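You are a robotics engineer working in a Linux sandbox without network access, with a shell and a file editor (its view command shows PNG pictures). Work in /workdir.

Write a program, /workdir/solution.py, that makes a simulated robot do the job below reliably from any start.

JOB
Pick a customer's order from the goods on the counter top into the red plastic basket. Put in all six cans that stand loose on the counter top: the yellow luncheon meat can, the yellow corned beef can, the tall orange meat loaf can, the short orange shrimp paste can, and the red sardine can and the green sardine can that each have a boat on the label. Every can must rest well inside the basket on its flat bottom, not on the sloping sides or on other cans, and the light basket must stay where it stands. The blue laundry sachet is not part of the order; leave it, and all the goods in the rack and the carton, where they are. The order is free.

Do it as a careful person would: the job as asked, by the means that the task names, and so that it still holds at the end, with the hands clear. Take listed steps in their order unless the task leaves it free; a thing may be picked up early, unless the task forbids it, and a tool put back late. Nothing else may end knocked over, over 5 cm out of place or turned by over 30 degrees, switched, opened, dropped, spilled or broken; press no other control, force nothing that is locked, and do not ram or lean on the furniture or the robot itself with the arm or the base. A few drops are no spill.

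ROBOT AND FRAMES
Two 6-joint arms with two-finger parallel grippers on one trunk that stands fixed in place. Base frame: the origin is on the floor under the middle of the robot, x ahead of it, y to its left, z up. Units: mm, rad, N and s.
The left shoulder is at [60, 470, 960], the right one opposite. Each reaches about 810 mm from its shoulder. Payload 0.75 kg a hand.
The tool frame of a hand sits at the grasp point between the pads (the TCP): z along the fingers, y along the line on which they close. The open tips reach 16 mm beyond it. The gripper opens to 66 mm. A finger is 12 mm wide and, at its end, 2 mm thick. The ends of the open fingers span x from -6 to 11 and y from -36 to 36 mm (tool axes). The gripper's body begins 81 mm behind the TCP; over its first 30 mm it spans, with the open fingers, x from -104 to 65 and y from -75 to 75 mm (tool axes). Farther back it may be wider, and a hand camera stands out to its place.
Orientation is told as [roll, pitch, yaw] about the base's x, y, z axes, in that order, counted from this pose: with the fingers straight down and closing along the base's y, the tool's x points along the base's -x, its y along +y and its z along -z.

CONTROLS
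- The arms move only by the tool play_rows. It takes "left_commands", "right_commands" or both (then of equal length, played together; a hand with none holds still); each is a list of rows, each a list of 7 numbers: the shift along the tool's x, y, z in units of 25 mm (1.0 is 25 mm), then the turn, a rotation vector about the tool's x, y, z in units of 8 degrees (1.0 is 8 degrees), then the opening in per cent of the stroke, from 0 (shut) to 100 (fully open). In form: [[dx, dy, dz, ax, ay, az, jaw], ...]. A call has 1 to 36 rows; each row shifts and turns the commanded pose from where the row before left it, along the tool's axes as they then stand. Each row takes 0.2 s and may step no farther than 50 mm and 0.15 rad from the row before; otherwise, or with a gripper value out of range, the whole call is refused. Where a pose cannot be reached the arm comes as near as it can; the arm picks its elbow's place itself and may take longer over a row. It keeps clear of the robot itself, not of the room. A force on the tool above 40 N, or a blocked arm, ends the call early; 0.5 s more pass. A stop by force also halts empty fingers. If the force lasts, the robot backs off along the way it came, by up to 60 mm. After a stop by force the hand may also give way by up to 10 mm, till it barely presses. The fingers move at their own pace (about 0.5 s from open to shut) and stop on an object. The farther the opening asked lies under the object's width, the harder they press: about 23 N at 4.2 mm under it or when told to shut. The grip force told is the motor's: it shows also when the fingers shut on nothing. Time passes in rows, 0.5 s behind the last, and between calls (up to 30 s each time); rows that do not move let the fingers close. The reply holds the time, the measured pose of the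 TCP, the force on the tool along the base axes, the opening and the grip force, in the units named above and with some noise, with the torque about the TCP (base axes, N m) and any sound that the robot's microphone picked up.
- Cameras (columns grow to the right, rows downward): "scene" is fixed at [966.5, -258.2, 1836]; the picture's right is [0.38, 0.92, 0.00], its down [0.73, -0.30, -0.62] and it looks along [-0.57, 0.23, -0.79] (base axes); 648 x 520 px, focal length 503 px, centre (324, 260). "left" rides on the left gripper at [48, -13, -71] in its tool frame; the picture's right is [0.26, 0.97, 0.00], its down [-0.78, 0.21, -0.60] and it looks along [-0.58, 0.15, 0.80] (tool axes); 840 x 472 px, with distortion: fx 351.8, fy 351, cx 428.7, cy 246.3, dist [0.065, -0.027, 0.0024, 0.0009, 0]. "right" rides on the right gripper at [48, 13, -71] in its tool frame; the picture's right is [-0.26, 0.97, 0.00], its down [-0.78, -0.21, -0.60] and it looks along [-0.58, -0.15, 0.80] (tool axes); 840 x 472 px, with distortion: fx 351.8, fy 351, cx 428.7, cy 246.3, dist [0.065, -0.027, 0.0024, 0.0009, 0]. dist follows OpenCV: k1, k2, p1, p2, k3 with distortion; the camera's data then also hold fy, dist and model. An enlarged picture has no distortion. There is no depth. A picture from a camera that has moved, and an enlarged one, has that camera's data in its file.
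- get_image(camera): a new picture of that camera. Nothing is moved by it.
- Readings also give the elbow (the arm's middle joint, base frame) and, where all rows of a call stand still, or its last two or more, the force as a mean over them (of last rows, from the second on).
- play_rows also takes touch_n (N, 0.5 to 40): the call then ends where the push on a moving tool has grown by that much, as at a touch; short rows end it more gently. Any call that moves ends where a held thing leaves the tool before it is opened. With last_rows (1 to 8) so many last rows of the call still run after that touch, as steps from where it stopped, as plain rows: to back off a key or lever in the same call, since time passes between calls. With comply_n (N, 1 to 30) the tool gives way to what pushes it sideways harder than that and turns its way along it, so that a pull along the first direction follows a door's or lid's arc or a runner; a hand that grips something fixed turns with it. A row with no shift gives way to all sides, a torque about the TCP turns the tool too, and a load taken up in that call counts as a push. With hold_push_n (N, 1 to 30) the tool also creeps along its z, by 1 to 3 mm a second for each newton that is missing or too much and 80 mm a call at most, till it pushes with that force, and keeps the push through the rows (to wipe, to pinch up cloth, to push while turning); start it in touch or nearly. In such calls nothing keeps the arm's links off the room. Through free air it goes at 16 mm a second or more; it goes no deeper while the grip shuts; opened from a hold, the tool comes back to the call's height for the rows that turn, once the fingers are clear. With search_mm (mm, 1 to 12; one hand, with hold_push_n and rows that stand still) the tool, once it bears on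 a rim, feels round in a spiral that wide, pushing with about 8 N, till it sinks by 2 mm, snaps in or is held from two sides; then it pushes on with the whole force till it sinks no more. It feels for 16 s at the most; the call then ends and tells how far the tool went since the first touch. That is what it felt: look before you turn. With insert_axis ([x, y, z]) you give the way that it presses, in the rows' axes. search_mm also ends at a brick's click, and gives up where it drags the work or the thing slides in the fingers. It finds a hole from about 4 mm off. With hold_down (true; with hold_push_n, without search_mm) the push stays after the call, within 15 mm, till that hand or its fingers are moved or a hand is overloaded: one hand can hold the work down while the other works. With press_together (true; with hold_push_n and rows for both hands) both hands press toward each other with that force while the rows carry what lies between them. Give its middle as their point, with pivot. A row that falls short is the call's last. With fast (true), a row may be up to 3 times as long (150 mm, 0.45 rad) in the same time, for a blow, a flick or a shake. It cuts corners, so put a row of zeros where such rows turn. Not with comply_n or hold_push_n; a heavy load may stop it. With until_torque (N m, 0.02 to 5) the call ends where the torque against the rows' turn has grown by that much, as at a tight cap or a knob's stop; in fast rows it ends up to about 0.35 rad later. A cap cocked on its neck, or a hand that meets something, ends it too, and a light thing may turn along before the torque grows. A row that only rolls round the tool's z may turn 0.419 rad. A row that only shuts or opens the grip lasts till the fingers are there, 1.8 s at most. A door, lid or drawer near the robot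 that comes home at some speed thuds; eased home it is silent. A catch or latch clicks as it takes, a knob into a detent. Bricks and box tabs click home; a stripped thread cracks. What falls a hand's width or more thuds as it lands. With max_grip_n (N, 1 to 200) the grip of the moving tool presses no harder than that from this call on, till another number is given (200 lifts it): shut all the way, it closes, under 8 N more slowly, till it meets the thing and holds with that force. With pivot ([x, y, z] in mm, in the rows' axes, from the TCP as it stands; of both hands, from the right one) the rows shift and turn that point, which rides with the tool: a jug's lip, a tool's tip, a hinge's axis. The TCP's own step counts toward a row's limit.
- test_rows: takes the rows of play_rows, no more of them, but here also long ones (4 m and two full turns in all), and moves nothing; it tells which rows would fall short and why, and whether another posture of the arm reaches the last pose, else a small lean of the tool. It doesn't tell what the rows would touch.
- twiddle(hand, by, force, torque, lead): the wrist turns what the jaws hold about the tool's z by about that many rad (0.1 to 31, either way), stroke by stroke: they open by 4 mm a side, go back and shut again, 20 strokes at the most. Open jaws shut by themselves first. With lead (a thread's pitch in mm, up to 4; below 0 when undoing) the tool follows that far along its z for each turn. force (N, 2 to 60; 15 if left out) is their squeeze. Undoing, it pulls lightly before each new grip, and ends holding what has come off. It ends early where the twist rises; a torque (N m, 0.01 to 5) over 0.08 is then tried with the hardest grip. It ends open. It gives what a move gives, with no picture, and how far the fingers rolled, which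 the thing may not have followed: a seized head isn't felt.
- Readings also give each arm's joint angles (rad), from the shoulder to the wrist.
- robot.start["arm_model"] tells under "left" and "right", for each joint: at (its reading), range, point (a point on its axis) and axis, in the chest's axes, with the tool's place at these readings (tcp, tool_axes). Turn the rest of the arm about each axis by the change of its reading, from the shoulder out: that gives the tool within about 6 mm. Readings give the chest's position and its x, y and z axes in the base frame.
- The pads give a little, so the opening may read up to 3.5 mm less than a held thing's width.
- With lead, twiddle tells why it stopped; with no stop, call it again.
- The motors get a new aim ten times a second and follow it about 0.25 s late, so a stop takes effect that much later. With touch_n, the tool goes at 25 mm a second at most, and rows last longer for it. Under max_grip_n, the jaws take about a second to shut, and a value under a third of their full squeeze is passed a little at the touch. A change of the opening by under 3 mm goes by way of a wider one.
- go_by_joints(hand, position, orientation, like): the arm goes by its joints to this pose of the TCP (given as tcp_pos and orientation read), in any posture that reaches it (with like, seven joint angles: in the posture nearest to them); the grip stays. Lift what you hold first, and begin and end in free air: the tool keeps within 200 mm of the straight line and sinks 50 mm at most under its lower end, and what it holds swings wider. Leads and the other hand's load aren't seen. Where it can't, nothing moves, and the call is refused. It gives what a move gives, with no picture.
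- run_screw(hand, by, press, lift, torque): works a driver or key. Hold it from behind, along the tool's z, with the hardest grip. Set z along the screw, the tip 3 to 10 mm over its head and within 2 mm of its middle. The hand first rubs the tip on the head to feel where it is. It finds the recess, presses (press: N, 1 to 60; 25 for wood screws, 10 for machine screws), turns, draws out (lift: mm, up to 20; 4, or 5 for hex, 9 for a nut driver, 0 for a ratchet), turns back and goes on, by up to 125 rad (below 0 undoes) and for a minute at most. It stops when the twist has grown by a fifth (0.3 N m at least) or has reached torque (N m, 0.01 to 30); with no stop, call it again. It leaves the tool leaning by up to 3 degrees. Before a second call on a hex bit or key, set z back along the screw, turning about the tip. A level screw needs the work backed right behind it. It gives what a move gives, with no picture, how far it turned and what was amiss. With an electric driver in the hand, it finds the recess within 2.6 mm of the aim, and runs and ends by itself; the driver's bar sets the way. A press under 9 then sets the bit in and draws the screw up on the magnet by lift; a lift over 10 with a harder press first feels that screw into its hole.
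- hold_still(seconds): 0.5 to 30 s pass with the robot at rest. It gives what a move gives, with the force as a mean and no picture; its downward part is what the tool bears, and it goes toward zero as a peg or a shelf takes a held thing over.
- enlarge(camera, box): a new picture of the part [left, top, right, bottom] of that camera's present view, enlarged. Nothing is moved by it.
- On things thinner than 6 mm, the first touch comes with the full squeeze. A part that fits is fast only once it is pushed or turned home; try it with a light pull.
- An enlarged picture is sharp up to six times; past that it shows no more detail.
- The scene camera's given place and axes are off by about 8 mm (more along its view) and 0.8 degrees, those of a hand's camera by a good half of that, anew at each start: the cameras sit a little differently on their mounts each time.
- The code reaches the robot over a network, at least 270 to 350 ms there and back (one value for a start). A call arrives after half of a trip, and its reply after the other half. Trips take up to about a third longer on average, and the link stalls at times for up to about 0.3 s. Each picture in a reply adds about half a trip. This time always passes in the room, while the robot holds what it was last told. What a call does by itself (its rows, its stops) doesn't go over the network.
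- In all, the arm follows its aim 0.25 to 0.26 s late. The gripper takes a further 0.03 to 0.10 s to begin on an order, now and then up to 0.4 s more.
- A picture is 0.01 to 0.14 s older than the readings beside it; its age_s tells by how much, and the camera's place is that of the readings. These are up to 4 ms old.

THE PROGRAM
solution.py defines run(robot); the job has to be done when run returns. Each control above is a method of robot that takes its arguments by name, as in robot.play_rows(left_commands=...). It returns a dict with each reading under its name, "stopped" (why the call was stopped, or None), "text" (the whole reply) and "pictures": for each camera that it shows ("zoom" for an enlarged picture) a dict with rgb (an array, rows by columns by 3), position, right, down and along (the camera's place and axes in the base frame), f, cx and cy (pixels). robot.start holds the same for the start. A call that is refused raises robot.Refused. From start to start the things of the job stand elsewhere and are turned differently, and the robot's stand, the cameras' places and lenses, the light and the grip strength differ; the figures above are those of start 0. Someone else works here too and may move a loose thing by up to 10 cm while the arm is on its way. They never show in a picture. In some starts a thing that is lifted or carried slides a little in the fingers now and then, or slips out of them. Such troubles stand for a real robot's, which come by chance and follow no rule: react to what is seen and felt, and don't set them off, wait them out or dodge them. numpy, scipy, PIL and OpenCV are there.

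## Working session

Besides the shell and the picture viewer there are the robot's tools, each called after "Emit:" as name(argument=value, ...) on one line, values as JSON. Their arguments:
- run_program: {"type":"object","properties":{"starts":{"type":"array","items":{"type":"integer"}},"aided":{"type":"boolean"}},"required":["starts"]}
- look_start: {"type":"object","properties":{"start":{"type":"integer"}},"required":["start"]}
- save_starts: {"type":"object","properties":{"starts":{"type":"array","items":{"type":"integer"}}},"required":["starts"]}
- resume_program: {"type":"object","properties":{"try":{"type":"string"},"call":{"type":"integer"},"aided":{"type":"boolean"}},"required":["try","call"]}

Start 0 reads:
time: 0.0
left_tcp_pos: [299.0, 190.8, 1193.5]
left_orientation: [0.007, 0.007, -0.002]
left_contact_force: [-0.7, 1.0, -0.4]
left_moment: [-0.07, -0.01, 0.01]
left_grip_width: 66.2
left_finger_force: 0.2
left_joint angles: [0.862, 0.164, 0.0, 0.894, 0.002, 2.093, 0.862]
left_elbow: [130.8, 389.5, 1243.8]
right_tcp_pos: [300.6, -470.1, 1157.9]
right_orientation: [-0.002, 0.009, 0.004]
right_contact_force: [1.0, 1.0, 1.9]
right_moment: [0.02, 0.01, -0.02]
right_grip_width: 65.7
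right_finger_force: 0.1
right_joint angles: [0.0, -0.335, 0.0, 1.585, -0.002, 1.901, -0.003]
right_elbow: [17.2, -469.0, 1262.1]
chest position: [0.1, -0.1, 960.0]
chest axes: [[1.0, 0.0, 0.0], [0.0, 1.0, 0.0], [0.0, 0.0, 1.0]]
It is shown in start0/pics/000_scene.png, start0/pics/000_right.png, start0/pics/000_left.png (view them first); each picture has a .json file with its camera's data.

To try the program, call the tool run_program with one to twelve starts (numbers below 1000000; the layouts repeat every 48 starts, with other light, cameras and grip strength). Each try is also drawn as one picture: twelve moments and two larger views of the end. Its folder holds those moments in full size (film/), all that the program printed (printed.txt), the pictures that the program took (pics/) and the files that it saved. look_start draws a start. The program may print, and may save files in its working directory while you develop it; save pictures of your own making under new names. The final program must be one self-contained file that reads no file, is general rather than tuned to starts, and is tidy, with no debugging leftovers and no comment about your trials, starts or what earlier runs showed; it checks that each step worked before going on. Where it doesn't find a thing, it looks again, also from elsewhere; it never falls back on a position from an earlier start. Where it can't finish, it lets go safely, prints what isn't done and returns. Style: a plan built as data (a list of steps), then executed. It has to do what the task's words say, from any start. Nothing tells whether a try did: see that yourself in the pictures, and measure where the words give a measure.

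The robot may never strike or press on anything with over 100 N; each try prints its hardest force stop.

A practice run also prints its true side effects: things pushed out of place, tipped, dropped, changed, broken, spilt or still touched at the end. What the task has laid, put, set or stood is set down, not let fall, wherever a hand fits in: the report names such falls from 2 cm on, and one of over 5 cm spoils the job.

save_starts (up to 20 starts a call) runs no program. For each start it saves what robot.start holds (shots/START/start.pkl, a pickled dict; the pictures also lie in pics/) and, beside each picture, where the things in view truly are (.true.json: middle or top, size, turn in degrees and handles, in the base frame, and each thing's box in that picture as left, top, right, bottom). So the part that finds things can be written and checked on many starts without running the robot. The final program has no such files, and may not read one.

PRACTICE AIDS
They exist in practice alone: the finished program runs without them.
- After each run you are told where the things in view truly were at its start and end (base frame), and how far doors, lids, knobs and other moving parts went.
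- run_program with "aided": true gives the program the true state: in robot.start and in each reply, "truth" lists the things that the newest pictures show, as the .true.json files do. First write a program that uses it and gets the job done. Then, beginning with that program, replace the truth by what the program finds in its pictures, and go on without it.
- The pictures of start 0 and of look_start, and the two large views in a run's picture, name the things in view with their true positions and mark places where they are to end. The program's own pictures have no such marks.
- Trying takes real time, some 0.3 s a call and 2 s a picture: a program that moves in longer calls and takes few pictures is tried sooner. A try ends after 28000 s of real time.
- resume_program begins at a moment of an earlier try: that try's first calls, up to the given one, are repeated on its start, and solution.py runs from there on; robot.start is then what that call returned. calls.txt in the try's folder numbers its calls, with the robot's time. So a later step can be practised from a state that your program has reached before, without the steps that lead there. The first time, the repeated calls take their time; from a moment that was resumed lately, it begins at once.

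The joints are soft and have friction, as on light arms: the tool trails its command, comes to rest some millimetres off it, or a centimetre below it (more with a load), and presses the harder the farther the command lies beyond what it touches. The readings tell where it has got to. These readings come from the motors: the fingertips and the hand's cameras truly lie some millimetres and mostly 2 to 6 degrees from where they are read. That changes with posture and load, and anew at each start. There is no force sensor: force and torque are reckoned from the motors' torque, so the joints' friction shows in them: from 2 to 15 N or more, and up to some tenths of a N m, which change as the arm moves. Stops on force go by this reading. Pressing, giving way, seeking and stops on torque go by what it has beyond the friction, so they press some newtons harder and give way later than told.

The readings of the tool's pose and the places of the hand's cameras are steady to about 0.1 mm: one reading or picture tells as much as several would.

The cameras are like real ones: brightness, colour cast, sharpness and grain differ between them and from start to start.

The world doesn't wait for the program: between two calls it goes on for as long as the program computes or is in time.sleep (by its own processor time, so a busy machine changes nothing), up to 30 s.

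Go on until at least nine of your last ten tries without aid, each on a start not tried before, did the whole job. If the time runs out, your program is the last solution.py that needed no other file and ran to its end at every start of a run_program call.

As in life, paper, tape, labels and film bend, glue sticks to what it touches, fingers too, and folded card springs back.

```bash
cd /workdir; ls -laR . | head -50; cat start0/pics/*.json; nproc; free -g; python3 -c "import cv2, scipy, numpy, sys; print(cv2.__version__, scipy.__version__, numpy.__version__, sys.version)"; pip list 2>/dev/null
```

```text
.:
total 16
drwxr-xr-x  4 agent agent 4096 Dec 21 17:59 .
drwxr-xr-x 22 root  root  4096 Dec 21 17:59 ..
drwxr-xr-x  2 agent agent 4096 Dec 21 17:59 pics
drwxr-xr-x  3 agent agent 4096 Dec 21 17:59 start0

./pics:
total 8
drwxr-xr-x 2 agent agent 4096 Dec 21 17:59 .
drwxr-xr-x 4 agent agent 4096 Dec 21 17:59 ..

./start0:
total 12
drwxr-xr-x 3 agent agent 4096 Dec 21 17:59 .
drwxr-xr-x 4 agent agent 4096 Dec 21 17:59 ..
drwxr-xr-x 2 agent agent 4096 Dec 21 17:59 pics

./start0/pics:
total 1484
drwxr-xr-x 2 agent agent   4096 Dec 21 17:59 .
drwxr-xr-x 3 agent agent   4096 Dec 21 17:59 ..
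-rw-r--r-- 1 agent agent    271 Jan  1  1970 000_left.json
-rw-r--r-- 1 agent agent 553146 Jan  1  1970 000_left.png
-rw-r--r-- 1 agent agent    274 Jan  1  1970 000_right.json
-rw-r--r-- 1 agent agent 450266 Jan  1  1970 000_right.png
-rw-r--r-- 1 agent agent    196 Jan  1  1970 000_scene.json
-rw-r--r-- 1 agent agent 488870 Jan  1  1970 000_scene.png
{"position": [251.3, 177.8, 1264.4], "right": [-0.2538, 0.9672, 0.0078], "down": [0.7798, 0.1998, 0.5932], "along": [0.5722, 0.1567, -0.805], "f": 351.8, "cx": 428.7, "cy": 246.3, "fy": 351.0, "dist": [0.065, -0.027, 0.0024, 0.0009, 0], "model": "radial", "age_s": 0.037}{"position": [253.9, -457.3, 1229.5], "right": [0.2545, 0.9671, -0.003], "down": [0.7804, -0.2035, 0.5913], "along": [0.5712, -0.1528, -0.8065], "f": 351.8, "cx": 428.7, "cy": 246.3, "fy": 351.0, "dist": [0.065, -0.027, 0.0024, 0.0009, 0], "model": "radial", "age_s": 0.019}{"position": [966.5, -258.2, 1836.0], "right": [0.3805, 0.9248, 0.0], "down": [0.7275, -0.2994, -0.6174], "along": [-0.5709, 0.2349, -0.7867], "f": 503.1, "cx": 324.0, "cy": 260.0, "age_s": 0.022}2
               total        used        free      shared  buff/cache   available
Mem:               3           0           3           0           0           3
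Swap:              0           0           0
4.12.0 1.16.1 2.3.5 3.13.15 (main, Aug  5 2026, 12:25:43) [GCC 15.3.0]
```

View /workdir/start0/pics/000_scene.png

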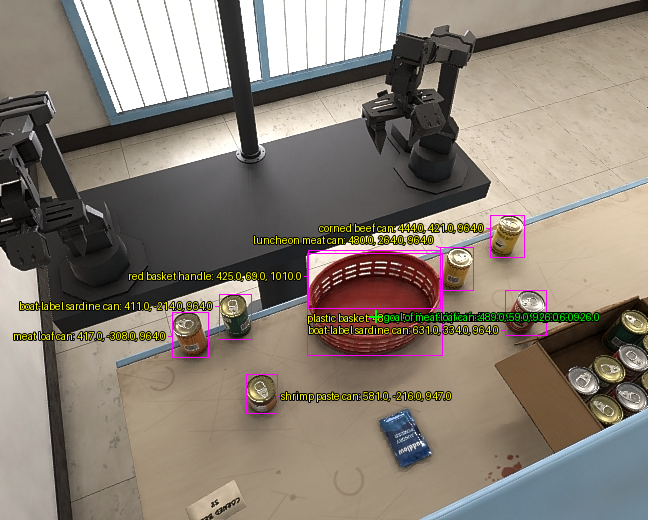

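View /workdir/start0/pics/000_right.png

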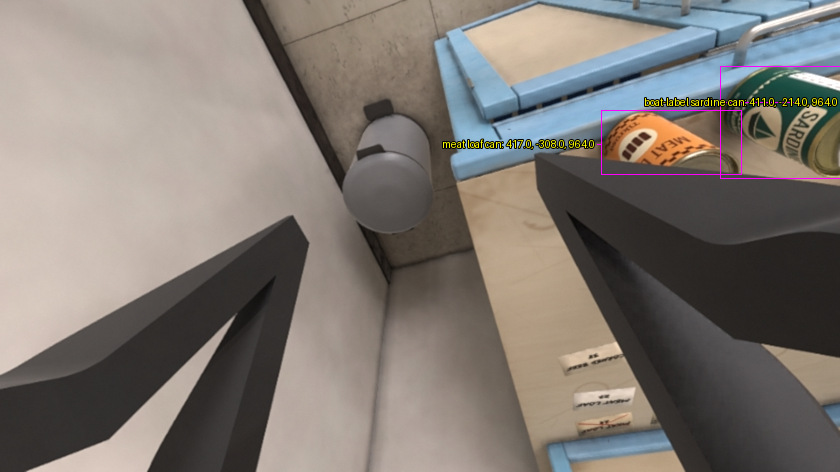

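View /workdir/start0/pics/000_left.png

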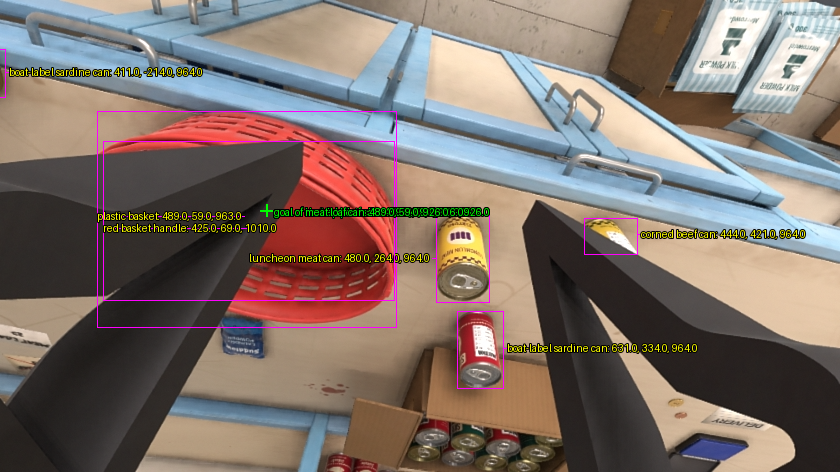

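Emit:
save_starts(starts=[0,1,2,3,4,5,6,7,8,9,10,11,12,13,14,15,16,17,18,19])

```text
shots/0: start.pkl, pics/000_scene.true.json, pics/000_right.true.json, pics/000_left.true.json
shots/1: start.pkl, pics/000_scene.true.json, pics/000_right.true.json, pics/000_left.true.json
shots/2: start.pkl, pics/000_scene.true.json, pics/000_right.true.json, pics/000_left.true.json
shots/3: start.pkl, pics/000_scene.true.json, pics/000_right.true.json, pics/000_left.true.json
shots/4: start.pkl, pics/000_scene.true.json, pics/000_right.true.json, pics/000_left.true.json
shots/5: start.pkl, pics/000_scene.true.json, pics/000_right.true.json, pics/000_left.true.json
shots/6: start.pkl, pics/000_scene.true.json, pics/000_right.true.json, pics/000_left.true.json
shots/7: start.pkl, pics/000_scene.true.json, pics/000_right.true.json, pics/000_left.true.json
shots/8: start.pkl, pics/000_scene.true.json, pics/000_right.true.json, pics/000_left.true.json
shots/9: start.pkl, pics/000_scene.true.json, pics/000_right.true.json, pics/000_left.true.json
shots/10: start.pkl, pics/000_scene.true.json, pics/000_right.true.json, pics/000_left.true.json
shots/11: start.pkl, pics/000_scene.true.json, pics/000_right.true.json, pics/000_left.true.json
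shots/12: start.pkl, pics/000_scene.true.json, pics/000_right.true.json, pics/000_left.true.json
shots/13: start.pkl, pics/000_scene.true.json, pics/000_right.true.json, pics/000_left.true.json
shots/14: start.pkl, pics/000_scene.true.json, pics/000_right.true.json, pics/000_left.true.json
shots/15: start.pkl, pics/000_scene.true.json, pics/000_right.true.json, pics/000_left.true.json
shots/16: start.pkl, pics/000_scene.true.json, pics/000_right.true.json, pics/000_left.true.json
shots/17: start.pkl, pics/000_scene.true.json, pics/000_right.true.json, pics/000_left.true.json
shots/18: start.pkl, pics/000_scene.true.json, pics/000_right.true.json, pics/000_left.true.json
shots/19: start.pkl, pics/000_scene.true.json, pics/000_right.true.json, pics/000_left.true.json
```

```bash
cd /workdir; cat shots/0/pics/000_scene.true.json; echo; python3 -c "
import pickle, numpy as np
s=pickle.load(open('shots/0/start.pkl','rb'))
for k,v in s.items():
    if k=='pictures':
        for c,p in v.items():
            print(c,{a:(b if a!='rgb' else b.shape) for a,b in p.items()})
    else: print(k,':',v)
"; ls shots/0/pics
```

```text
{"time_s": 0.0, "things": [{"name": "shrimp paste can", "centre": [581.0, -216.0, 947.0], "size": [54.0, 54.0, 54.0], "yaw": -178.0, "tilt": 0, "foot_top_z": [920.0, 974.0], "box": [246, 374, 277, 413]}, {"name": "plastic basket", "centre": [489.0, 59.0, 963.0], "size": [274.0, 204.0, 86.0], "yaw": -99.0, "tilt": 0, "foot_top_z": [920.0, 1006.0], "box": [307, 253, 442, 355]}, {"name": "luncheon meat can", "centre": [480.0, 264.0, 964.0], "size": [54.0, 54.0, 88.0], "yaw": -73.0, "tilt": 0, "foot_top_z": [920.0, 1007.0], "box": [440, 247, 473, 290]}, {"name": "boat-label sardine can", "centre": [411.0, -214.0, 964.0], "size": [54.0, 54.0, 88.0], "yaw": 5.0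, "tilt": 0, "foot_top_z": [920.0, 1007.0], "box": [219, 294, 251, 339]}, {"name": "boat-label sardine can", "centre": [631.0, 334.0, 964.0], "size": [54.0, 54.0, 88.0], "yaw": 29.0, "tilt": 0, "foot_top_z": [920.0, 1007.0], "box": [505, 290, 546, 335]}, {"name": "corned beef can", "centre": [444.0, 421.0, 964.0], "size": [54.0, 54.0, 88.0], "yaw": 23.0, "tilt": 0, "foot_top_z": [920.0, 1007.0], "box": [490, 215, 524, 257]}, {"name": "meat loaf can", "centre": [417.0, -308.0, 964.0], "size": [54.0, 54.0, 88.0], "yaw": -47.0, "tilt": 0, "foot_top_z": [920.0, 1007.0], "box": [172, 312, 208, 357]}, {"name": "red basket handle", "centre": [425.0, 69.0, 1010.0], "handles": [[393.0, 74.0, 1010.0]], "moves": "turns", "axis": [0.15, 0.99, 0.0], "pivot": [489.0, 59.0, 1010.0], "now": -0.0, "shut_open": [0.0, 180.0], "box": [308, 250, 440, 308]}]}
stopped : None
text : time: 0.0
left_tcp_pos: [299.0, 190.8, 1193.5]
left_orientation: [0.007, 0.007, -0.002]
left_contact_force: [-0.7, 1.0, -0.4]
left_moment: [-0.07, -0.01, 0.01]
left_grip_width: 66.2
left_finger_force: 0.2
left_joint angles: [0.862, 0.164, 0.0, 0.894, 0.002, 2.093, 0.862]
left_elbow: [130.8, 389.5, 1243.8]
right_tcp_pos: [300.6, -470.1, 1157.9]
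right_orientation: [-0.002, 0.009, 0.004]
right_contact_force: [1.0, 1.0, 1.9]
right_moment: [0.02, 0.01, -0.02]
right_grip_width: 65.7
right_finger_force: 0.1
right_joint angles: [0.0, -0.335, 0.0, 1.585, -0.002, 1.901, -0.003]
right_elbow: [17.2, -469.0, 1262.1]
chest position: [0.1, -0.1, 960.0]
chest axes: [[1.0, 0.0, 0.0], [0.0, 1.0, 0.0], [0.0, 0.0, 1.0]]
time : 0.0
left_tcp_pos : [299.0, 190.8, 1193.5]
left_orientation : [0.007, 0.007, -0.002]
left_contact_force : [-0.7, 1.0, -0.4]
left_moment : [-0.07, -0.01, 0.01]
left_grip_width : 66.2
left_finger_force : 0.2
left_joint angles : [0.862, 0.164, 0.0, 0.894, 0.002, 2.093, 0.862]
left_elbow : [130.8, 389.5, 1243.8]
right_tcp_pos : [300.6, -470.1, 1157.9]
right_orientation : [-0.002, 0.009, 0.004]
right_contact_force : [1.0, 1.0, 1.9]
right_moment : [0.02, 0.01, -0.02]
right_grip_width : 65.7
right_finger_force : 0.1
right_joint angles : [0.0, -0.335, 0.0, 1.585, -0.002, 1.901, -0.003]
right_elbow : [17.2, -469.0, 1262.1]
chest position : [0.1, -0.1, 960.0]
chest axes : [[1.0, 0.0, 0.0], [0.0, 1.0, 0.0], [0.0, 0.0, 1.0]]
scene {'position': array([ 966.5, -258.2, 1836. ]), 'right': array([0.3805, 0.9248, 0.    ]), 'down': array([ 0.7275, -0.2994, -0.6174]), 'along': array([-0.5709,  0.2349, -0.7867]), 'f': 503.1, 'cx': 324.0, 'cy': 260.0, 'age_s': 0.022, 'rgb': (520, 648, 3)}
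right {'position': array([ 253.9, -457.3, 1229.5]), 'right': array([ 0.2545,  0.9671, -0.003 ]), 'down': array([ 0.7804, -0.2035,  0.5913]), 'along': array([ 0.5712, -0.1528, -0.8065]), 'f': 351.8, 'cx': 428.7, 'cy': 246.3, 'fy': 351.0, 'dist': array([ 0.065 , -0.027 ,  0.0024,  0.0009,  0.    ]), 'model': 'radial', 'age_s': 0.019, 'rgb': (472, 840, 3)}
left {'position': array([ 251.3,  177.8, 1264.4]), 'right': array([-0.2538,  0.9672,  0.0078]), 'down': array([0.7798, 0.1998, 0.5932]), 'along': array([ 0.5722,  0.1567, -0.805 ]), 'f': 351.8, 'cx': 428.7, 'cy': 246.3, 'fy': 351.0, 'dist': array([ 0.065 , -0.027 ,  0.0024,  0.0009,  0.    ]), 'model': 'radial', 'age_s': 0.037, 'rgb': (472, 840, 3)}
arm_model : {'left': {'at': [0.86254, 0.16493, 0.0, 0.89343, 0.00209, 2.09317, 0.86167], 'range': [[-3.05433, 3.05433], [-1.81514, 1.22173], [0.0, 0.0], [0.03491, 3.10669], [-3.05433, 3.05433], [-1.8326, 2.19911], [-3.05433, 3.05433]], 'point': [[60.0, 470.0, -48.0], [60.0, 470.0, 0.0], [60.0, 470.0, 0.0], [130.2, 388.0, 286.2], [243.6, 255.6, 384.2], [300.3, 189.4, 433.3], [299.5, 190.1, 328.5]], 'axis': [[0.0, 0.0, -1.0], [0.7595, 0.6505, 0.0], [0.0, 0.0, 0.0], [0.7595, 0.6505, 0.0], [-0.567, 0.6619, -0.4904], [0.7601, 0.6498, -0.0019], [0.0079, -0.0064, 0.9999]], 'slides': [False, False, False, False, False, False, False], 'tcp': [298.8, 190.7, 233.5], 'tool_axes': [[-1.0, 0.001, 0.0071], [0.001, 1.0, 0.0063], [-0.0071, 0.0063, -1.0]]}, 'right': {'at': [0.00017, -0.33475, 0.0, 1.58476, -0.0014, 1.90031, -0.00384], 'range': [[-3.05433, 3.05433], [-1.81514, 1.22173], [0.0, 0.0], [0.03491, 3.10669], [-3.05433, 3.05433], [-1.8326, 2.19911], [-3.05433, 3.05433]], 'point': [[60.0, -470.0, -48.1], [60.0, -470.0, 0.0], [60.0, -470.0, 0.0], [17.7, -470.0, 302.9], [207.5, -470.0, 366.0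], [302.3, -470.0, 397.5], [301.4, -470.1, 292.8]], 'axis': [[0.0, 0.0, 1.0], [-0.0002, 1.0, 0.0], [0.0, 0.0, 0.0], [-0.0002, 1.0, 0.0], [0.949, 0.0002, 0.3154], [0.0003, 1.0, -0.0013], [-0.0087, -0.0013, -1.0]], 'slides': [False, False, False, False, False, False, False], 'tcp': [300.7, -470.2, 197.8], 'tool_axes': [[-1.0, -0.0028, 0.0079], [-0.0028, 1.0, -0.0013], [-0.0079, -0.0013, -1.0]]}}
000_left.json
000_left.png
000_left.true.json
000_right.json
000_right.png
000_right.true.json
000_scene.json
000_scene.png
000_scene.true.json
```

Emit:
save_starts(starts=[20,21,22,23,24,25,26,27,28,29,30,31,32,33,34,35])

```text
shots/20: start.pkl, pics/000_scene.true.json, pics/000_right.true.json, pics/000_left.true.json
shots/21: start.pkl, pics/000_scene.true.json, pics/000_right.true.json, pics/000_left.true.json
shots/22: start.pkl, pics/000_scene.true.json, pics/000_right.true.json, pics/000_left.true.json
shots/23: start.pkl, pics/000_scene.true.json, pics/000_right.true.json, pics/000_left.true.json
shots/24: start.pkl, pics/000_scene.true.json, pics/000_right.true.json, pics/000_left.true.json
shots/25: start.pkl, pics/000_scene.true.json, pics/000_right.true.json, pics/000_left.true.json
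shots/26: start.pkl, pics/000_scene.true.json, pics/000_right.true.json, pics/000_left.true.json
shots/27: start.pkl, pics/000_scene.true.json, pics/000_right.true.json, pics/000_left.true.json
shots/28: start.pkl, pics/000_scene.true.json, pics/000_right.true.json, pics/000_left.true.json
shots/29: start.pkl, pics/000_scene.true.json, pics/000_right.true.json, pics/000_left.true.json
shots/30: start.pkl, pics/000_scene.true.json, pics/000_right.true.json, pics/000_left.true.json
shots/31: start.pkl, pics/000_scene.true.json, pics/000_right.true.json, pics/000_left.true.json
shots/32: start.pkl, pics/000_scene.true.json, pics/000_right.true.json, pics/000_left.true.json
shots/33: start.pkl, pics/000_scene.true.json, pics/000_right.true.json, pics/000_left.true.json
shots/34: start.pkl, pics/000_scene.true.json, pics/000_right.true.json, pics/000_left.true.json
shots/35: start.pkl, pics/000_scene.true.json, pics/000_right.true.json, pics/000_left.true.json
```

```bash
cd /workdir; cat > mont.py <<'E'
import sys, numpy as np
from PIL import Image
def mont(files, cols, out, scale=1.0):
    ims=[Image.open(f).convert('RGB') for f in files]
    ims=[i.resize((int(i.width*scale),int(i.height*scale)),Image.LANCZOS) for i in ims]
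    w=max(i.width for i in ims);h=max(i.height for i in ims)
    rows=(len(ims)+cols-1)//cols
    M=Image.new('RGB',(w*cols,h*rows))
    for k,i in enumerate(ims): M.paste(i,((k%cols)*w,(k//cols)*h))
    M.save(out)
if __name__=='__main__':
    mont(sys.argv[4:],int(sys.argv[1]),sys.argv[3],float(sys.argv[2]))
E
mkdir -p v; python3 mont.py 3 1.0 v/a.png shots/{1,2,3,4,5,6}/pics/000_scene.png;  python3 mont.py 3 1.0 v/b.png shots/{7,8,9,10,11,12}/pics/000_scene.png
python3 - <<'E'
import json,pickle
for s in range(20):
    t=json.load(open(f'shots/{s}/pics/000_scene.true.json'))['things']
    st=pickle.load(open(f'shots/{s}/start.pkl','rb'))
    print(s, st['pictures']['scene']['position'], st['pictures']['scene']['f'], st['left_tcp_pos'], st['right_tcp_pos'], st['chest position'])
    for x in sorted(t,key=lambda x:x['name']): print('    ',x['name'],x['centre'],x.get('size'),x.get('yaw'),x.get('foot_top_z'),x.get('now'), x.get('handles'))
E
```

```text
0 [ 966.5 -258.2 1836. ] 503.1 [299.0, 190.8, 1193.5] [300.6, -470.1, 1157.9] [0.1, -0.1, 960.0]
     boat-label sardine can [411.0, -214.0, 964.0] [54.0, 54.0, 88.0] 5.0 [920.0, 1007.0] None None
     boat-label sardine can [631.0, 334.0, 964.0] [54.0, 54.0, 88.0] 29.0 [920.0, 1007.0] None None
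     corned beef can [444.0, 421.0, 964.0] [54.0, 54.0, 88.0] 23.0 [920.0, 1007.0] None None
     luncheon meat can [480.0, 264.0, 964.0] [54.0, 54.0, 88.0] -73.0 [920.0, 1007.0] None None
     meat loaf can [417.0, -308.0, 964.0] [54.0, 54.0, 88.0] -47.0 [920.0, 1007.0] None None
     plastic basket [489.0, 59.0, 963.0] [274.0, 204.0, 86.0] -99.0 [920.0, 1006.0] None None
     red basket handle [425.0, 69.0, 1010.0] None None None -0.0 [[393.0, 74.0, 1010.0]]
     shrimp paste can [581.0, -216.0, 947.0] [54.0, 54.0, 54.0] -178.0 [920.0, 974.0] None None
1 [ 776.4 -581.6 1820.3] 714.3 [272.0, 318.2, 1193.7] [300.3, -469.8, 1157.9] [-0.1, 0.1, 960.2]
     boat-label sardine can [473.0, -15.0, 964.0] [54.0, 54.0, 88.0] -170.0 [920.0, 1007.0] None None
     boat-label sardine can [526.0, 460.0, 964.0] [54.0, 54.0, 88.0] -115.0 [920.0, 1007.0] None None
     card drawer [498.0, 482.0, 848.0] None None None 0.0 [[323.0, 483.0, 866.0]]
     corned beef can [554.0, 605.0, 964.0] [54.0, 54.0, 88.0] 13.0 [920.0, 1007.0] None None
     luncheon meat can [360.0, 474.0, 964.0] [54.0, 54.0, 88.0] 86.0 [920.0, 1007.0] None None
     meat loaf can [380.0, -60.0, 964.0] [54.0, 54.0, 88.0] -172.0 [920.0, 1007.0] None None
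     plastic basket [495.0, 205.0, 963.0] [274.0, 204.0, 86.0] 174.0 [920.0, 1006.0] None None
     red basket handle [502.0, 269.0, 1010.0] None None None -0.0 [[506.0, 301.0, 1010.0]]
     shrimp paste can [534.0, -102.0, 947.0] [54.0, 54.0, 54.0] 40.0 [920.0, 974.0] None None
2 [ 558.1 -594.6 1818.5] 557.2 [300.2, 470.1, 1157.5] [300.6, -470.0, 1157.6] [0.0, 0.1, 960.0]
     boat-label sardine can [485.0, -317.0, 964.0] [54.0, 54.0, 88.0] 175.0 [920.0, 1007.0] None None
     boat-label sardine can [579.0, 264.0, 964.0] [54.0, 54.0, 88.0] 4.0 [920.0, 1007.0] None None
     card drawer [498.0, 382.0, 848.0] None None None 0.0 [[323.0, 383.0, 866.0]]
     corned beef can [541.0, 373.0, 964.0] [54.0, 54.0, 88.0] 142.0 [920.0, 1007.0] None None
     fish-label sardine can [698.0, 437.0, 968.0] [54.0, 54.0, 88.0] -92.0 [924.0, 1011.0] None None
     luncheon meat can [520.0, 180.0, 964.0] [54.0, 54.0, 88.0] 170.0 [920.0, 1007.0] None None
     meat loaf can [405.0, -393.0, 964.0] [54.0, 54.0, 88.0] 134.0 [920.0, 1007.0] None None
     plastic basket [417.0, -14.0, 963.0] [274.0, 204.0, 86.0] -89.0 [920.0, 1006.0] None None
     sardine carton front flap [643.0, 350.0, 983.0] None None None 248.0 [[629.0, 350.0, 947.0]]
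     shrimp paste can [577.0, -196.0, 947.0] [54.0, 54.0, 54.0] 118.0 [920.0, 974.0] None None
3 [ -62.5 -703.6 1833. ] 554.1 [300.6, 469.7, 1189.1] [242.0, -669.3, 1185.5] [0.1, -0.2, 960.0]
     boat-label sardine can [422.0, -262.0, 964.0] [54.0, 54.0, 88.0] -103.0 [920.0, 1007.0] None None
     boat-label sardine can [635.0, 143.0, 964.0] [54.0, 54.0, 88.0] 110.0 [920.0, 1007.0] None None
     card drawer [448.0, 382.0, 848.0] None None None 0.0 [[273.0, 382.0, 866.0]]
     corned beef can [448.0, 369.0, 964.0] [54.0, 54.0, 88.0] -52.0 [920.0, 1007.0] None None
     fish-label sardine can [648.0, 437.0, 968.0] [54.0, 54.0, 88.0] -92.0 [924.0, 1011.0] None None
     luncheon meat can [355.0, 187.0, 964.0] [54.0, 54.0, 88.0] -34.0 [920.0, 1007.0] None None
     meat loaf can [505.0, -368.0, 964.0] [54.0, 54.0, 88.0] -103.0 [920.0, 1007.0] None None
     plastic basket [529.0, -63.0, 963.0] [274.0, 204.0, 86.0] -15.0 [920.0, 1006.0] None None
     sardine carton front flap [594.0, 350.0, 983.0] None None None 248.0 [[579.0, 350.0, 947.0]]
     sardine carton left flap [705.0, 520.0, 1017.0] None None None 186.0 [[705.0, 558.0, 1013.0]]
     shrimp paste can [603.0, -293.0, 947.0] [54.0, 54.0, 54.0] -141.0 [920.0, 974.0] None None
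4 [ 720.9  614.9 1578. ] 607.2 [259.0, 131.9, 1193.5] [300.6, -469.7, 1158.6] [-0.0, -0.2, 959.8]
     boat-label sardine can [449.0, -185.0, 964.0] [54.0, 54.0, 88.0] -135.0 [920.0, 1007.0] None None
     boat-label sardine can [574.0, 198.0, 964.0] [54.0, 54.0, 88.0] 57.0 [920.0, 1007.0] None None
     corned beef can [526.0, 290.0, 964.0] [54.0, 54.0, 88.0] -44.0 [920.0, 1007.0] None None
     luncheon meat can [442.0, 262.0, 964.0] [54.0, 54.0, 88.0] -108.0 [920.0, 1007.0] None None
     meat loaf can [502.0, -341.0, 964.0] [54.0, 54.0, 88.0] 98.0 [920.0, 1007.0] None None
     plastic basket [499.0, 9.0, 963.0] [274.0, 204.0, 86.0] 174.0 [920.0, 1006.0] None None
     red basket handle [506.0, 73.0, 1010.0] None None None -0.0 [[509.0, 105.0, 1010.0]]
     shrimp paste can [593.0, -280.0, 947.0] [54.0, 54.0, 54.0] -19.0 [920.0, 974.0] None None
5 [ 484.3 -620.1 1824.3] 648.1 [258.8, 132.4, 1192.5] [300.7, -470.0, 1158.1] [-0.2, -0.1, 959.9]
     boat-label sardine can [408.0, -220.0, 964.0] [54.0, 54.0, 88.0] -67.0 [920.0, 1007.0] None None
     boat-label sardine can [588.0, 202.0, 964.0] [54.0, 54.0, 88.0] 76.0 [920.0, 1007.0] None None
     corned beef can [469.0, 410.0, 964.0] [54.0, 54.0, 88.0] 165.0 [920.0, 1007.0] None None
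     luncheon meat can [482.0, 204.0, 964.0] [54.0, 54.0, 88.0] 82.0 [920.0, 1007.0] None None
     meat loaf can [479.0, -324.0, 964.0] [54.0, 54.0, 88.0] 160.0 [920.0, 1007.0] None None
     plastic basket [504.0, 20.0, 963.0] [274.0, 204.0, 86.0] -177.0 [920.0, 1006.0] None None
     red basket handle [501.0, 84.0, 1010.0] None None None -0.0 [[499.0, 117.0, 1010.0]]
     shrimp paste can [612.0, -204.0, 947.0] [54.0, 54.0, 54.0] -17.0 [920.0, 974.0] None None
6 [ 914.2 -220.3 1924.9] 525.6 [265.5, 234.7, 1193.5] [300.3, -469.5, 1158.6] [0.1, 0.2, 960.1]
     boat-label sardine can [340.0, -196.0, 964.0] [54.0, 54.0, 88.0] -24.0 [920.0, 1007.0] None None
     boat-label sardine can [434.0, 332.0, 964.0] [54.0, 54.0, 88.0] -160.0 [920.0, 1007.0] None None
     card drawer [448.0, 432.0, 848.0] None None None 0.0 [[273.0, 433.0, 866.0]]
     corned beef can [403.0, 589.0, 964.0] [54.0, 54.0, 88.0] -123.0 [920.0, 1007.0] None None
     luncheon meat can [360.0, 431.0, 964.0] [54.0, 54.0, 88.0] 5.0 [920.0, 1007.0] None None
     meat loaf can [526.0, -189.0, 964.0] [54.0, 54.0, 88.0] -86.0 [920.0, 1007.0] None None
     plastic basket [425.0, 121.0, 963.0] [274.0, 204.0, 86.0] -92.0 [920.0, 1006.0] None None
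     price card [630.0, -350.0, 920.0] [90.0, 50.0, 0.0] -82.0 [920.0, 920.0] None None
     red basket handle [361.0, 124.0, 1010.0] None None None -0.0 [[328.0, 125.0, 1010.0]]
     sardine carton front flap [593.0, 400.0, 983.0] None None None 248.0 [[579.0, 400.0, 947.0]]
     shrimp paste can [588.0, -57.0, 947.0] [54.0, 54.0, 54.0] -84.0 [920.0, 974.0] None None
7 [-261.1 -614.5 2056.2] 714.3 [300.2, 469.7, 1158.2] [300.6, -470.5, 1158.4] [-0.1, -0.0, 960.0]
     boat-label sardine can [341.0, -335.0, 964.0] [54.0, 54.0, 88.0] 178.0 [920.0, 1007.0] None None
     boat-label sardine can [573.0, 189.0, 964.0] [54.0, 54.0, 88.0] -139.0 [920.0, 1007.0] None None
     card drawer [398.0, 432.0, 848.0] None None None 0.0 [[223.0, 433.0, 866.0]]
     corned beef can [381.0, 425.0, 964.0] [54.0, 54.0, 88.0] -85.0 [920.0, 1007.0] None None
     fish-label sardine can [598.0, 487.0, 968.0] [54.0, 54.0, 88.0] -92.0 [924.0, 1011.0] None None
     fish-label sardine can [655.0, 487.0, 968.0] [54.0, 54.0, 88.0] -163.0 [924.0, 1011.0] None None
     fish-label sardine can [655.0, 429.0, 968.0] [54.0, 54.0, 88.0] 19.0 [924.0, 1011.0] None None
     fish-label sardine can [655.0, 371.0, 968.0] [54.0, 54.0, 88.0] 2.0 [924.0, 1011.0] None None
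     luncheon meat can [279.0, 253.0, 964.0] [54.0, 54.0, 88.0] 128.0 [920.0, 1007.0] None None
     meat loaf can [462.0, -291.0, 964.0] [54.0, 54.0, 88.0] 176.0 [920.0, 1007.0] None None
     plastic basket [503.0, -25.0, 963.0] [274.0, 204.0, 86.0] -95.0 [920.0, 1006.0] None None
     price card [580.0, -350.0, 920.0] [90.0, 50.0, 0.0] -82.0 [920.0, 920.0] None None
     sardine carton [655.0, 400.0, 970.0] [250.0, 190.0, 100.0] -90.0 [920.0, 1020.0] None None
     sardine carton front flap [543.0, 400.0, 983.0] None None None 248.0 [[529.0, 400.0, 947.0]]
     sardine carton left flap [655.0, 571.0, 1017.0] None None None 186.0 [[655.0, 609.0, 1013.0]]
     shrimp paste can [564.0, -255.0, 947.0] [54.0, 54.0, 54.0] 117.0 [920.0, 974.0] None None
8 [ 446.1 -708.5 1946.8] 625.0 [261.8, 125.9, 1193.2] [253.6, -658.3, 1183.6] [-0.2, -0.1, 960.0]
     boat-label sardine can [434.0, -260.0, 964.0] [54.0, 54.0, 88.0] 148.0 [920.0, 1007.0] None None
     boat-label sardine can [530.0, 323.0, 964.0] [54.0, 54.0, 88.0] 28.0 [920.0, 1007.0] None None
     corned beef can [383.0, 390.0, 964.0] [54.0, 54.0, 88.0] 109.0 [920.0, 1007.0] None None
     luncheon meat can [414.0, 205.0, 964.0] [54.0, 54.0, 88.0] -17.0 [920.0, 1007.0] None None
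     meat loaf can [486.0, -368.0, 964.0] [54.0, 54.0, 88.0] -179.0 [920.0, 1007.0] None None
     plastic basket [443.0, -22.0, 963.0] [274.0, 204.0, 86.0] 105.0 [920.0, 1006.0] None None
     red basket handle [505.0, -5.0, 1010.0] None None None -0.0 [[537.0, 4.0, 1010.0]]
     shrimp paste can [570.0, -339.0, 947.0] [54.0, 54.0, 54.0] -28.0 [920.0, 974.0] None None
9 [ 470.1 -666.4 1804.7] 526.7 [301.0, 470.2, 1190.7] [261.6, -125.0, 1192.3] [-0.1, 0.0, 959.8]
     boat-label sardine can [416.0, -275.0, 964.0] [54.0, 54.0, 88.0] -14.0 [920.0, 1007.0] None None
     boat-label sardine can [524.0, 221.0, 964.0] [54.0, 54.0, 88.0] -96.0 [920.0, 1007.0] None None
     card drawer [498.0, 432.0, 848.0] None None None 0.0 [[323.0, 433.0, 866.0]]
     cloth drawer [498.0, -141.0, 848.0] None None None 0.0 [[323.0, -140.0, 866.0]]
     corned beef can [390.0, 332.0, 964.0] [54.0, 54.0, 88.0] 134.0 [920.0, 1007.0] None None
     luncheon meat can [409.0, 240.0, 964.0] [54.0, 54.0, 88.0] 94.0 [920.0, 1007.0] None None
     meat loaf can [493.0, -433.0, 964.0] [54.0, 54.0, 88.0] -24.0 [920.0, 1007.0] None None
     plastic basket [510.0, 63.0, 963.0] [274.0, 204.0, 86.0] 180.0 [920.0, 1006.0] None None
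     red basket handle [510.0, 127.0, 1010.0] None None None -0.0 [[511.0, 160.0, 1010.0]]
     sardine carton front flap [643.0, 400.0, 983.0] None None None 248.0 [[629.0, 400.0, 947.0]]
     shrimp paste can [543.0, -225.0, 947.0] [54.0, 54.0, 54.0] -43.0 [920.0, 974.0] None None
10 [ 783.8 -692.3 1660. ] 652.0 [289.9, 204.2, 1193.5] [300.3, -469.5, 1158.6] [0.2, 0.0, 959.9]
     boat-label sardine can [389.0, -186.0, 964.0] [54.0, 54.0, 88.0] 100.0 [920.0, 1007.0] None None
     boat-label sardine can [538.0, 309.0, 964.0] [54.0, 54.0, 88.0] 113.0 [920.0, 1007.0] None None
     corned beef can [580.0, 410.0, 964.0] [54.0, 54.0, 88.0] -101.0 [920.0, 1007.0] None None
     luncheon meat can [364.0, 273.0, 964.0] [54.0, 54.0, 88.0] 96.0 [920.0, 1007.0] None None
     meat loaf can [549.0, -243.0, 964.0] [54.0, 54.0, 88.0] -27.0 [920.0, 1007.0] None None
     plastic basket [445.0, 73.0, 963.0] [274.0, 204.0, 86.0] 92.0 [920.0, 1006.0] None None
     red basket handle [509.0, 76.0, 1010.0] None None None -0.0 [[542.0, 77.0, 1010.0]]
     shrimp paste can [485.0, -142.0, 947.0] [54.0, 54.0, 54.0] -71.0 [920.0, 974.0] None None
11 [ 342.4  931.5 1678.7] 500.5 [305.7, 285.3, 1193.4] [300.7, -470.0, 1157.9] [0.0, 0.1, 960.0]
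     boat-label sardine can [432.0, -56.0, 964.0] [54.0, 54.0, 88.0] -78.0 [920.0, 1007.0] None None
     boat-label sardine can [485.0, 379.0, 964.0] [54.0, 54.0, 88.0] -172.0 [920.0, 1007.0] None None
     card drawer [498.0, 432.0, 848.0] None None None 0.0 [[323.0, 433.0, 866.0]]
     corned beef can [462.0, 594.0, 964.0] [54.0, 54.0, 88.0] -121.0 [920.0, 1007.0] None None
     luncheon meat can [391.0, 395.0, 964.0] [54.0, 54.0, 88.0] -107.0 [920.0, 1007.0] None None
     meat loaf can [394.0, -183.0, 964.0] [54.0, 54.0, 88.0] -132.0 [920.0, 1007.0] None None
     plastic basket [477.0, 187.0, 963.0] [274.0, 204.0, 86.0] 5.0 [920.0, 1006.0] None None
     red basket handle [482.0, 123.0, 1010.0] None None None -0.0 [[485.0, 90.0, 1010.0]]
     sardine carton front flap [643.0, 400.0, 983.0] None None None 248.0 [[629.0, 400.0, 947.0]]
     shrimp paste can [540.0, -178.0, 947.0] [54.0, 54.0, 54.0] 123.0 [920.0, 974.0] None None
12 [ 709.7 -663.5 1635.3] 534.9 [300.9, 470.0, 1188.9] [261.2, -126.8, 1192.9] [0.2, -0.1, 960.0]
     boat-label sardine can [399.0, -233.0, 964.0] [54.0, 54.0, 88.0] -162.0 [920.0, 1007.0] None None
     boat-label sardine can [385.0, 188.0, 964.0] [54.0, 54.0, 88.0] -72.0 [920.0, 1007.0] None None
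     card drawer [448.0, 282.0, 848.0] None None None 0.0 [[273.0, 283.0, 866.0]]
     cloth drawer [448.0, -291.0, 848.0] None None None 0.0 [[273.0, -290.0, 866.0]]
     coin [600.0, 610.0, 921.0] [27.0, 27.0, 2.0] -90.0 [920.0, 922.0] None None
     coin [635.0, 585.0, 921.0] [24.0, 24.0, 2.0] -20.0 [920.0, 922.0] None None
     corned beef can [531.0, 386.0, 964.0] [54.0, 54.0, 88.0] 160.0 [920.0, 1007.0] None None
     fish-label sardine can [648.0, 337.0, 968.0] [54.0, 54.0, 88.0] -92.0 [924.0, 1011.0] None None
     luncheon meat can [314.0, 329.0, 964.0] [54.0, 54.0, 88.0] -12.0 [920.0, 1007.0] None None
     meat loaf can [323.0, -330.0, 964.0] [54.0, 54.0, 88.0] 154.0 [920.0, 1007.0] None None
     plastic basket [445.0, 18.0, 963.0] [274.0, 204.0, 86.0] -176.0 [920.0, 1006.0] None None
     red basket handle [441.0, 82.0, 1010.0] None None None -0.0 [[438.0, 115.0, 1010.0]]
     sardine carton front flap [593.0, 250.0, 983.0] None None None 248.0 [[579.0, 250.0, 947.0]]
     sardine carton left flap [705.0, 421.0, 1017.0] None None None 186.0 [[705.0, 459.0, 1013.0]]
     shrimp paste can [527.0, -331.0, 947.0] [54.0, 54.0, 54.0] -120.0 [920.0, 974.0] None None
13 [ 632.8  759.8 1660.7] 714.3 [300.8, 470.4, 1189.2] [236.9, -674.0, 1185.8] [0.1, -0.0, 960.0]
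     boat-label sardine can [355.0, -346.0, 964.0] [54.0, 54.0, 88.0] 60.0 [920.0, 1007.0] None None
     boat-label sardine can [564.0, 149.0, 964.0] [54.0, 54.0, 88.0] 17.0 [920.0, 1007.0] None None
     card drawer [448.0, 382.0, 848.0] None None None 0.0 [[273.0, 383.0, 866.0]]
     corned beef can [364.0, 297.0, 964.0] [54.0, 54.0, 88.0] -110.0 [920.0, 1007.0] None None
     fish-label sardine can [648.0, 437.0, 968.0] [54.0, 54.0, 88.0] -92.0 [924.0, 1011.0] None None
     luncheon meat can [483.0, 248.0, 964.0] [54.0, 54.0, 88.0] 39.0 [920.0, 1007.0] None None
     meat loaf can [534.0, -345.0, 964.0] [54.0, 54.0, 88.0] 54.0 [920.0, 1007.0] None None
     plastic basket [410.0, -57.0, 963.0] [274.0, 204.0, 86.0] 31.0 [920.0, 1006.0] None None
     sardine carton front flap [593.0, 350.0, 983.0] None None None 248.0 [[579.0, 350.0, 947.0]]
     sardine carton left flap [705.0, 521.0, 1017.0] None None None 186.0 [[705.0, 559.0, 1013.0]]
     shrimp paste can [645.0, -317.0, 947.0] [54.0, 54.0, 54.0] 105.0 [920.0, 974.0] None None
14 [ 770.9 -628.7 1680.1] 634.1 [277.9, 220.2, 1193.5] [300.6, -469.8, 1158.3] [-0.1, -0.1, 959.9]
     boat-label sardine can [323.0, -87.0, 964.0] [54.0, 54.0, 88.0] -90.0 [920.0, 1007.0] None None
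     boat-label sardine can [492.0, 419.0, 964.0] [54.0, 54.0, 88.0] -106.0 [920.0, 1007.0] None None
     card drawer [448.0, 382.0, 848.0] None None None 0.0 [[273.0, 383.0, 866.0]]
     corned beef can [437.0, 504.0, 964.0] [54.0, 54.0, 88.0] 180.0 [920.0, 1007.0] None None
     luncheon meat can [401.0, 369.0, 964.0] [54.0, 54.0, 88.0] 75.0 [920.0, 1007.0] None None
     meat loaf can [388.0, -220.0, 964.0] [54.0, 54.0, 88.0] 141.0 [920.0, 1007.0] None None
     plastic basket [386.0, 145.0, 963.0] [274.0, 204.0, 86.0] 97.0 [920.0, 1006.0] None None
     price card [630.0, -400.0, 920.0] [90.0, 50.0, 0.0] -82.0 [920.0, 920.0] None None
     red basket handle [450.0, 153.0, 1010.0] None None None -0.0 [[482.0, 157.0, 1010.0]]
     sardine carton front flap [593.0, 350.0, 983.0] None None None 248.0 [[579.0, 350.0, 947.0]]
     shrimp paste can [481.0, -84.0, 947.0] [54.0, 54.0, 54.0] 3.0 [920.0, 974.0] None None
15 [ 388.5 -729.2 1616.8] 614.5 [300.8, 470.0, 1187.6] [264.3, -119.9, 1192.0] [0.1, -0.0, 960.0]
     boat-label sardine can [313.0, -217.0, 964.0] [54.0, 54.0, 88.0] -91.0 [920.0, 1007.0] None None
     boat-label sardine can [646.0, 200.0, 964.0] [54.0, 54.0, 88.0] -13.0 [920.0, 1007.0] None None
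     card drawer [398.0, 432.0, 848.0] None None None 0.0 [[223.0, 432.0, 866.0]]
     cloth drawer [398.0, -141.0, 848.0] None None None 0.0 [[223.0, -141.0, 866.0]]
     corned beef can [343.0, 348.0, 964.0] [54.0, 54.0, 88.0] 44.0 [920.0, 1007.0] None None
     fish-label sardine can [598.0, 487.0, 968.0] [54.0, 54.0, 88.0] -92.0 [924.0, 1011.0] None None
     fish-label sardine can [655.0, 487.0, 968.0] [54.0, 54.0, 88.0] -163.0 [924.0, 1011.0] None None
     fish-label sardine can [655.0, 429.0, 968.0] [54.0, 54.0, 88.0] 19.0 [924.0, 1011.0] None None
     fish-label sardine can [655.0, 371.0, 968.0] [54.0, 54.0, 88.0] 2.0 [924.0, 1011.0] None None
     luncheon meat can [298.0, 189.0, 964.0] [54.0, 54.0, 88.0] 32.0 [920.0, 1007.0] None None
     meat loaf can [346.0, -339.0, 964.0] [54.0, 54.0, 88.0] 4.0 [920.0, 1007.0] None None
     plastic basket [415.0, -16.0, 963.0] [274.0, 204.0, 86.0] -163.0 [920.0, 1006.0] None None
     red basket handle [396.0, 45.0, 1010.0] None None None -0.0 [[386.0, 77.0, 1010.0]]
     sardine carton front flap [544.0, 400.0, 983.0] None None None 248.0 [[529.0, 400.0, 947.0]]
     sardine carton left flap [655.0, 570.0, 1017.0] None None None 186.0 [[655.0, 608.0, 1013.0]]
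     shrimp paste can [465.0, -233.0, 947.0] [54.0, 54.0, 54.0] -80.0 [920.0, 974.0] None None
16 [ 612.4 -617.3 1860.6] 497.2 [300.5, 470.0, 1190.3] [284.2, -212.2, 1192.9] [0.1, -0.0, 959.9]
     boat-label sardine can [409.0, -294.0, 964.0] [54.0, 54.0, 88.0] 4.0 [920.0, 1007.0] None None
     boat-label sardine can [528.0, 259.0, 964.0] [54.0, 54.0, 88.0] 85.0 [920.0, 1007.0] None None
     card drawer [498.0, 432.0, 848.0] None None None 0.0 [[323.0, 433.0, 866.0]]
     cloth drawer [498.0, -141.0, 848.0] None None None 0.0 [[323.0, -140.0, 866.0]]
     corned beef can [505.0, 134.0, 964.0] [54.0, 54.0, 88.0] 38.0 [920.0, 1007.0] None None
     luncheon meat can [390.0, 153.0, 964.0] [54.0, 54.0, 88.0] 136.0 [920.0, 1007.0] None None
     meat loaf can [487.0, -410.0, 964.0] [54.0, 54.0, 88.0] 77.0 [920.0, 1007.0] None None
     plastic basket [454.0, -83.0, 963.0] [274.0, 204.0, 86.0] 68.0 [920.0, 1006.0] None None
     red basket handle [514.0, -107.0, 1010.0] None None None -0.0 [[544.0, -119.0, 1010.0]]
     sardine carton front flap [643.0, 400.0, 983.0] None None None 248.0 [[629.0, 400.0, 947.0]]
     shrimp paste can [578.0, -425.0, 947.0] [54.0, 54.0, 54.0] -94.0 [920.0, 974.0] None None
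17 [  16.6  488.2 1903.1] 698.7 [300.9, 469.9, 1189.0] [242.9, -668.4, 1185.0] [0.2, -0.0, 959.9]
     boat-label sardine can [374.0, -362.0, 964.0] [54.0, 54.0, 88.0] -87.0 [920.0, 1007.0] None None
     boat-label sardine can [635.0, 189.0, 964.0] [54.0, 54.0, 88.0] 3.0 [920.0, 1007.0] None None
     card drawer [498.0, 482.0, 848.0] None None None 0.0 [[323.0, 483.0, 866.0]]
     corned beef can [582.0, 278.0, 964.0] [54.0, 54.0, 88.0] -69.0 [920.0, 1007.0] None None
     luncheon meat can [411.0, 221.0, 964.0] [54.0, 54.0, 88.0] 108.0 [920.0, 1007.0] None None
     meat loaf can [556.0, -387.0, 964.0] [54.0, 54.0, 88.0] -46.0 [920.0, 1007.0] None None
     plastic basket [435.0, 22.0, 963.0] [274.0, 204.0, 86.0] 96.0 [920.0, 1006.0] None None
     sardine carton front flap [643.0, 450.0, 983.0] None None None 248.0 [[629.0, 450.0, 947.0]]
     shrimp paste can [613.0, -242.0, 947.0] [54.0, 54.0, 54.0] 164.0 [920.0, 974.0] None None
18 [  69.  -472.7 1878.7] 652.6 [300.1, 470.3, 1158.0] [300.4, -469.3, 1158.5] [0.1, -0.0, 960.1]
     boat-label sardine can [318.0, -314.0, 964.0] [54.0, 54.0, 88.0] 107.0 [920.0, 1007.0] None None
     boat-label sardine can [332.0, 181.0, 964.0] [54.0, 54.0, 88.0] -30.0 [920.0, 1007.0] None None
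     card drawer [448.0, 382.0, 848.0] None None None 0.0 [[273.0, 383.0, 866.0]]
     cloth drawer [448.0, -191.0, 848.0] None None None 0.0 [[273.0, -190.0, 866.0]]
     corned beef can [372.0, 373.0, 964.0] [54.0, 54.0, 88.0] -151.0 [920.0, 1007.0] None None
     fish-label sardine can [648.0, 437.0, 968.0] [54.0, 54.0, 88.0] -92.0 [924.0, 1011.0] None None
     fish-label sardine can [705.0, 437.0, 968.0] [54.0, 54.0, 88.0] -163.0 [924.0, 1011.0] None None
     luncheon meat can [312.0, 266.0, 964.0] [54.0, 54.0, 88.0] 6.0 [920.0, 1007.0] None None
     meat loaf can [450.0, -312.0, 964.0] [54.0, 54.0, 88.0] 112.0 [920.0, 1007.0] None None
     plastic basket [450.0, -20.0, 963.0] [274.0, 204.0, 86.0] -84.0 [920.0, 1006.0] None None
     price card [630.0, -400.0, 920.0] [90.0, 50.0, 0.0] -82.0 [920.0, 920.0] None None
     sardine carton front flap [593.0, 350.0, 983.0] None None None 248.0 [[579.0, 350.0, 947.0]]
     sardine carton left flap [705.0, 521.0, 1017.0] None None None 186.0 [[705.0, 559.0, 1013.0]]
     shrimp paste can [439.0, -225.0, 947.0] [54.0, 54.0, 54.0] -4.0 [920.0, 974.0] None None
19 [1.0279e+03 3.0000e-01 1.8983e+03] 531.1 [299.5, 190.2, 1192.8] [300.9, -469.9, 1158.1] [-0.0, 0.0, 959.9]
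     boat-label sardine can [412.0, -185.0, 964.0] [54.0, 54.0, 88.0] 6.0 [920.0, 1007.0] None None
     boat-label sardine can [603.0, 367.0, 964.0] [54.0, 54.0, 88.0] -146.0 [920.0, 1007.0] None None
     corned beef can [488.0, 515.0, 964.0] [54.0, 54.0, 88.0] 127.0 [920.0, 1007.0] None None
     luncheon meat can [428.0, 290.0, 964.0] [54.0, 54.0, 88.0] 70.0 [920.0, 1007.0] None None
     meat loaf can [417.0, -347.0, 964.0] [54.0, 54.0, 88.0] 49.0 [920.0, 1007.0] None None
     plastic basket [511.0, 56.0, 963.0] [274.0, 204.0, 86.0] 35.0 [920.0, 1006.0] None None
     red basket handle [547.0, 3.0, 1010.0] None None None -0.0 [[566.0, -24.0, 1010.0]]
     shrimp paste can [587.0, -253.0, 947.0] [54.0, 54.0, 54.0] -134.0 [920.0, 974.0] None None
```

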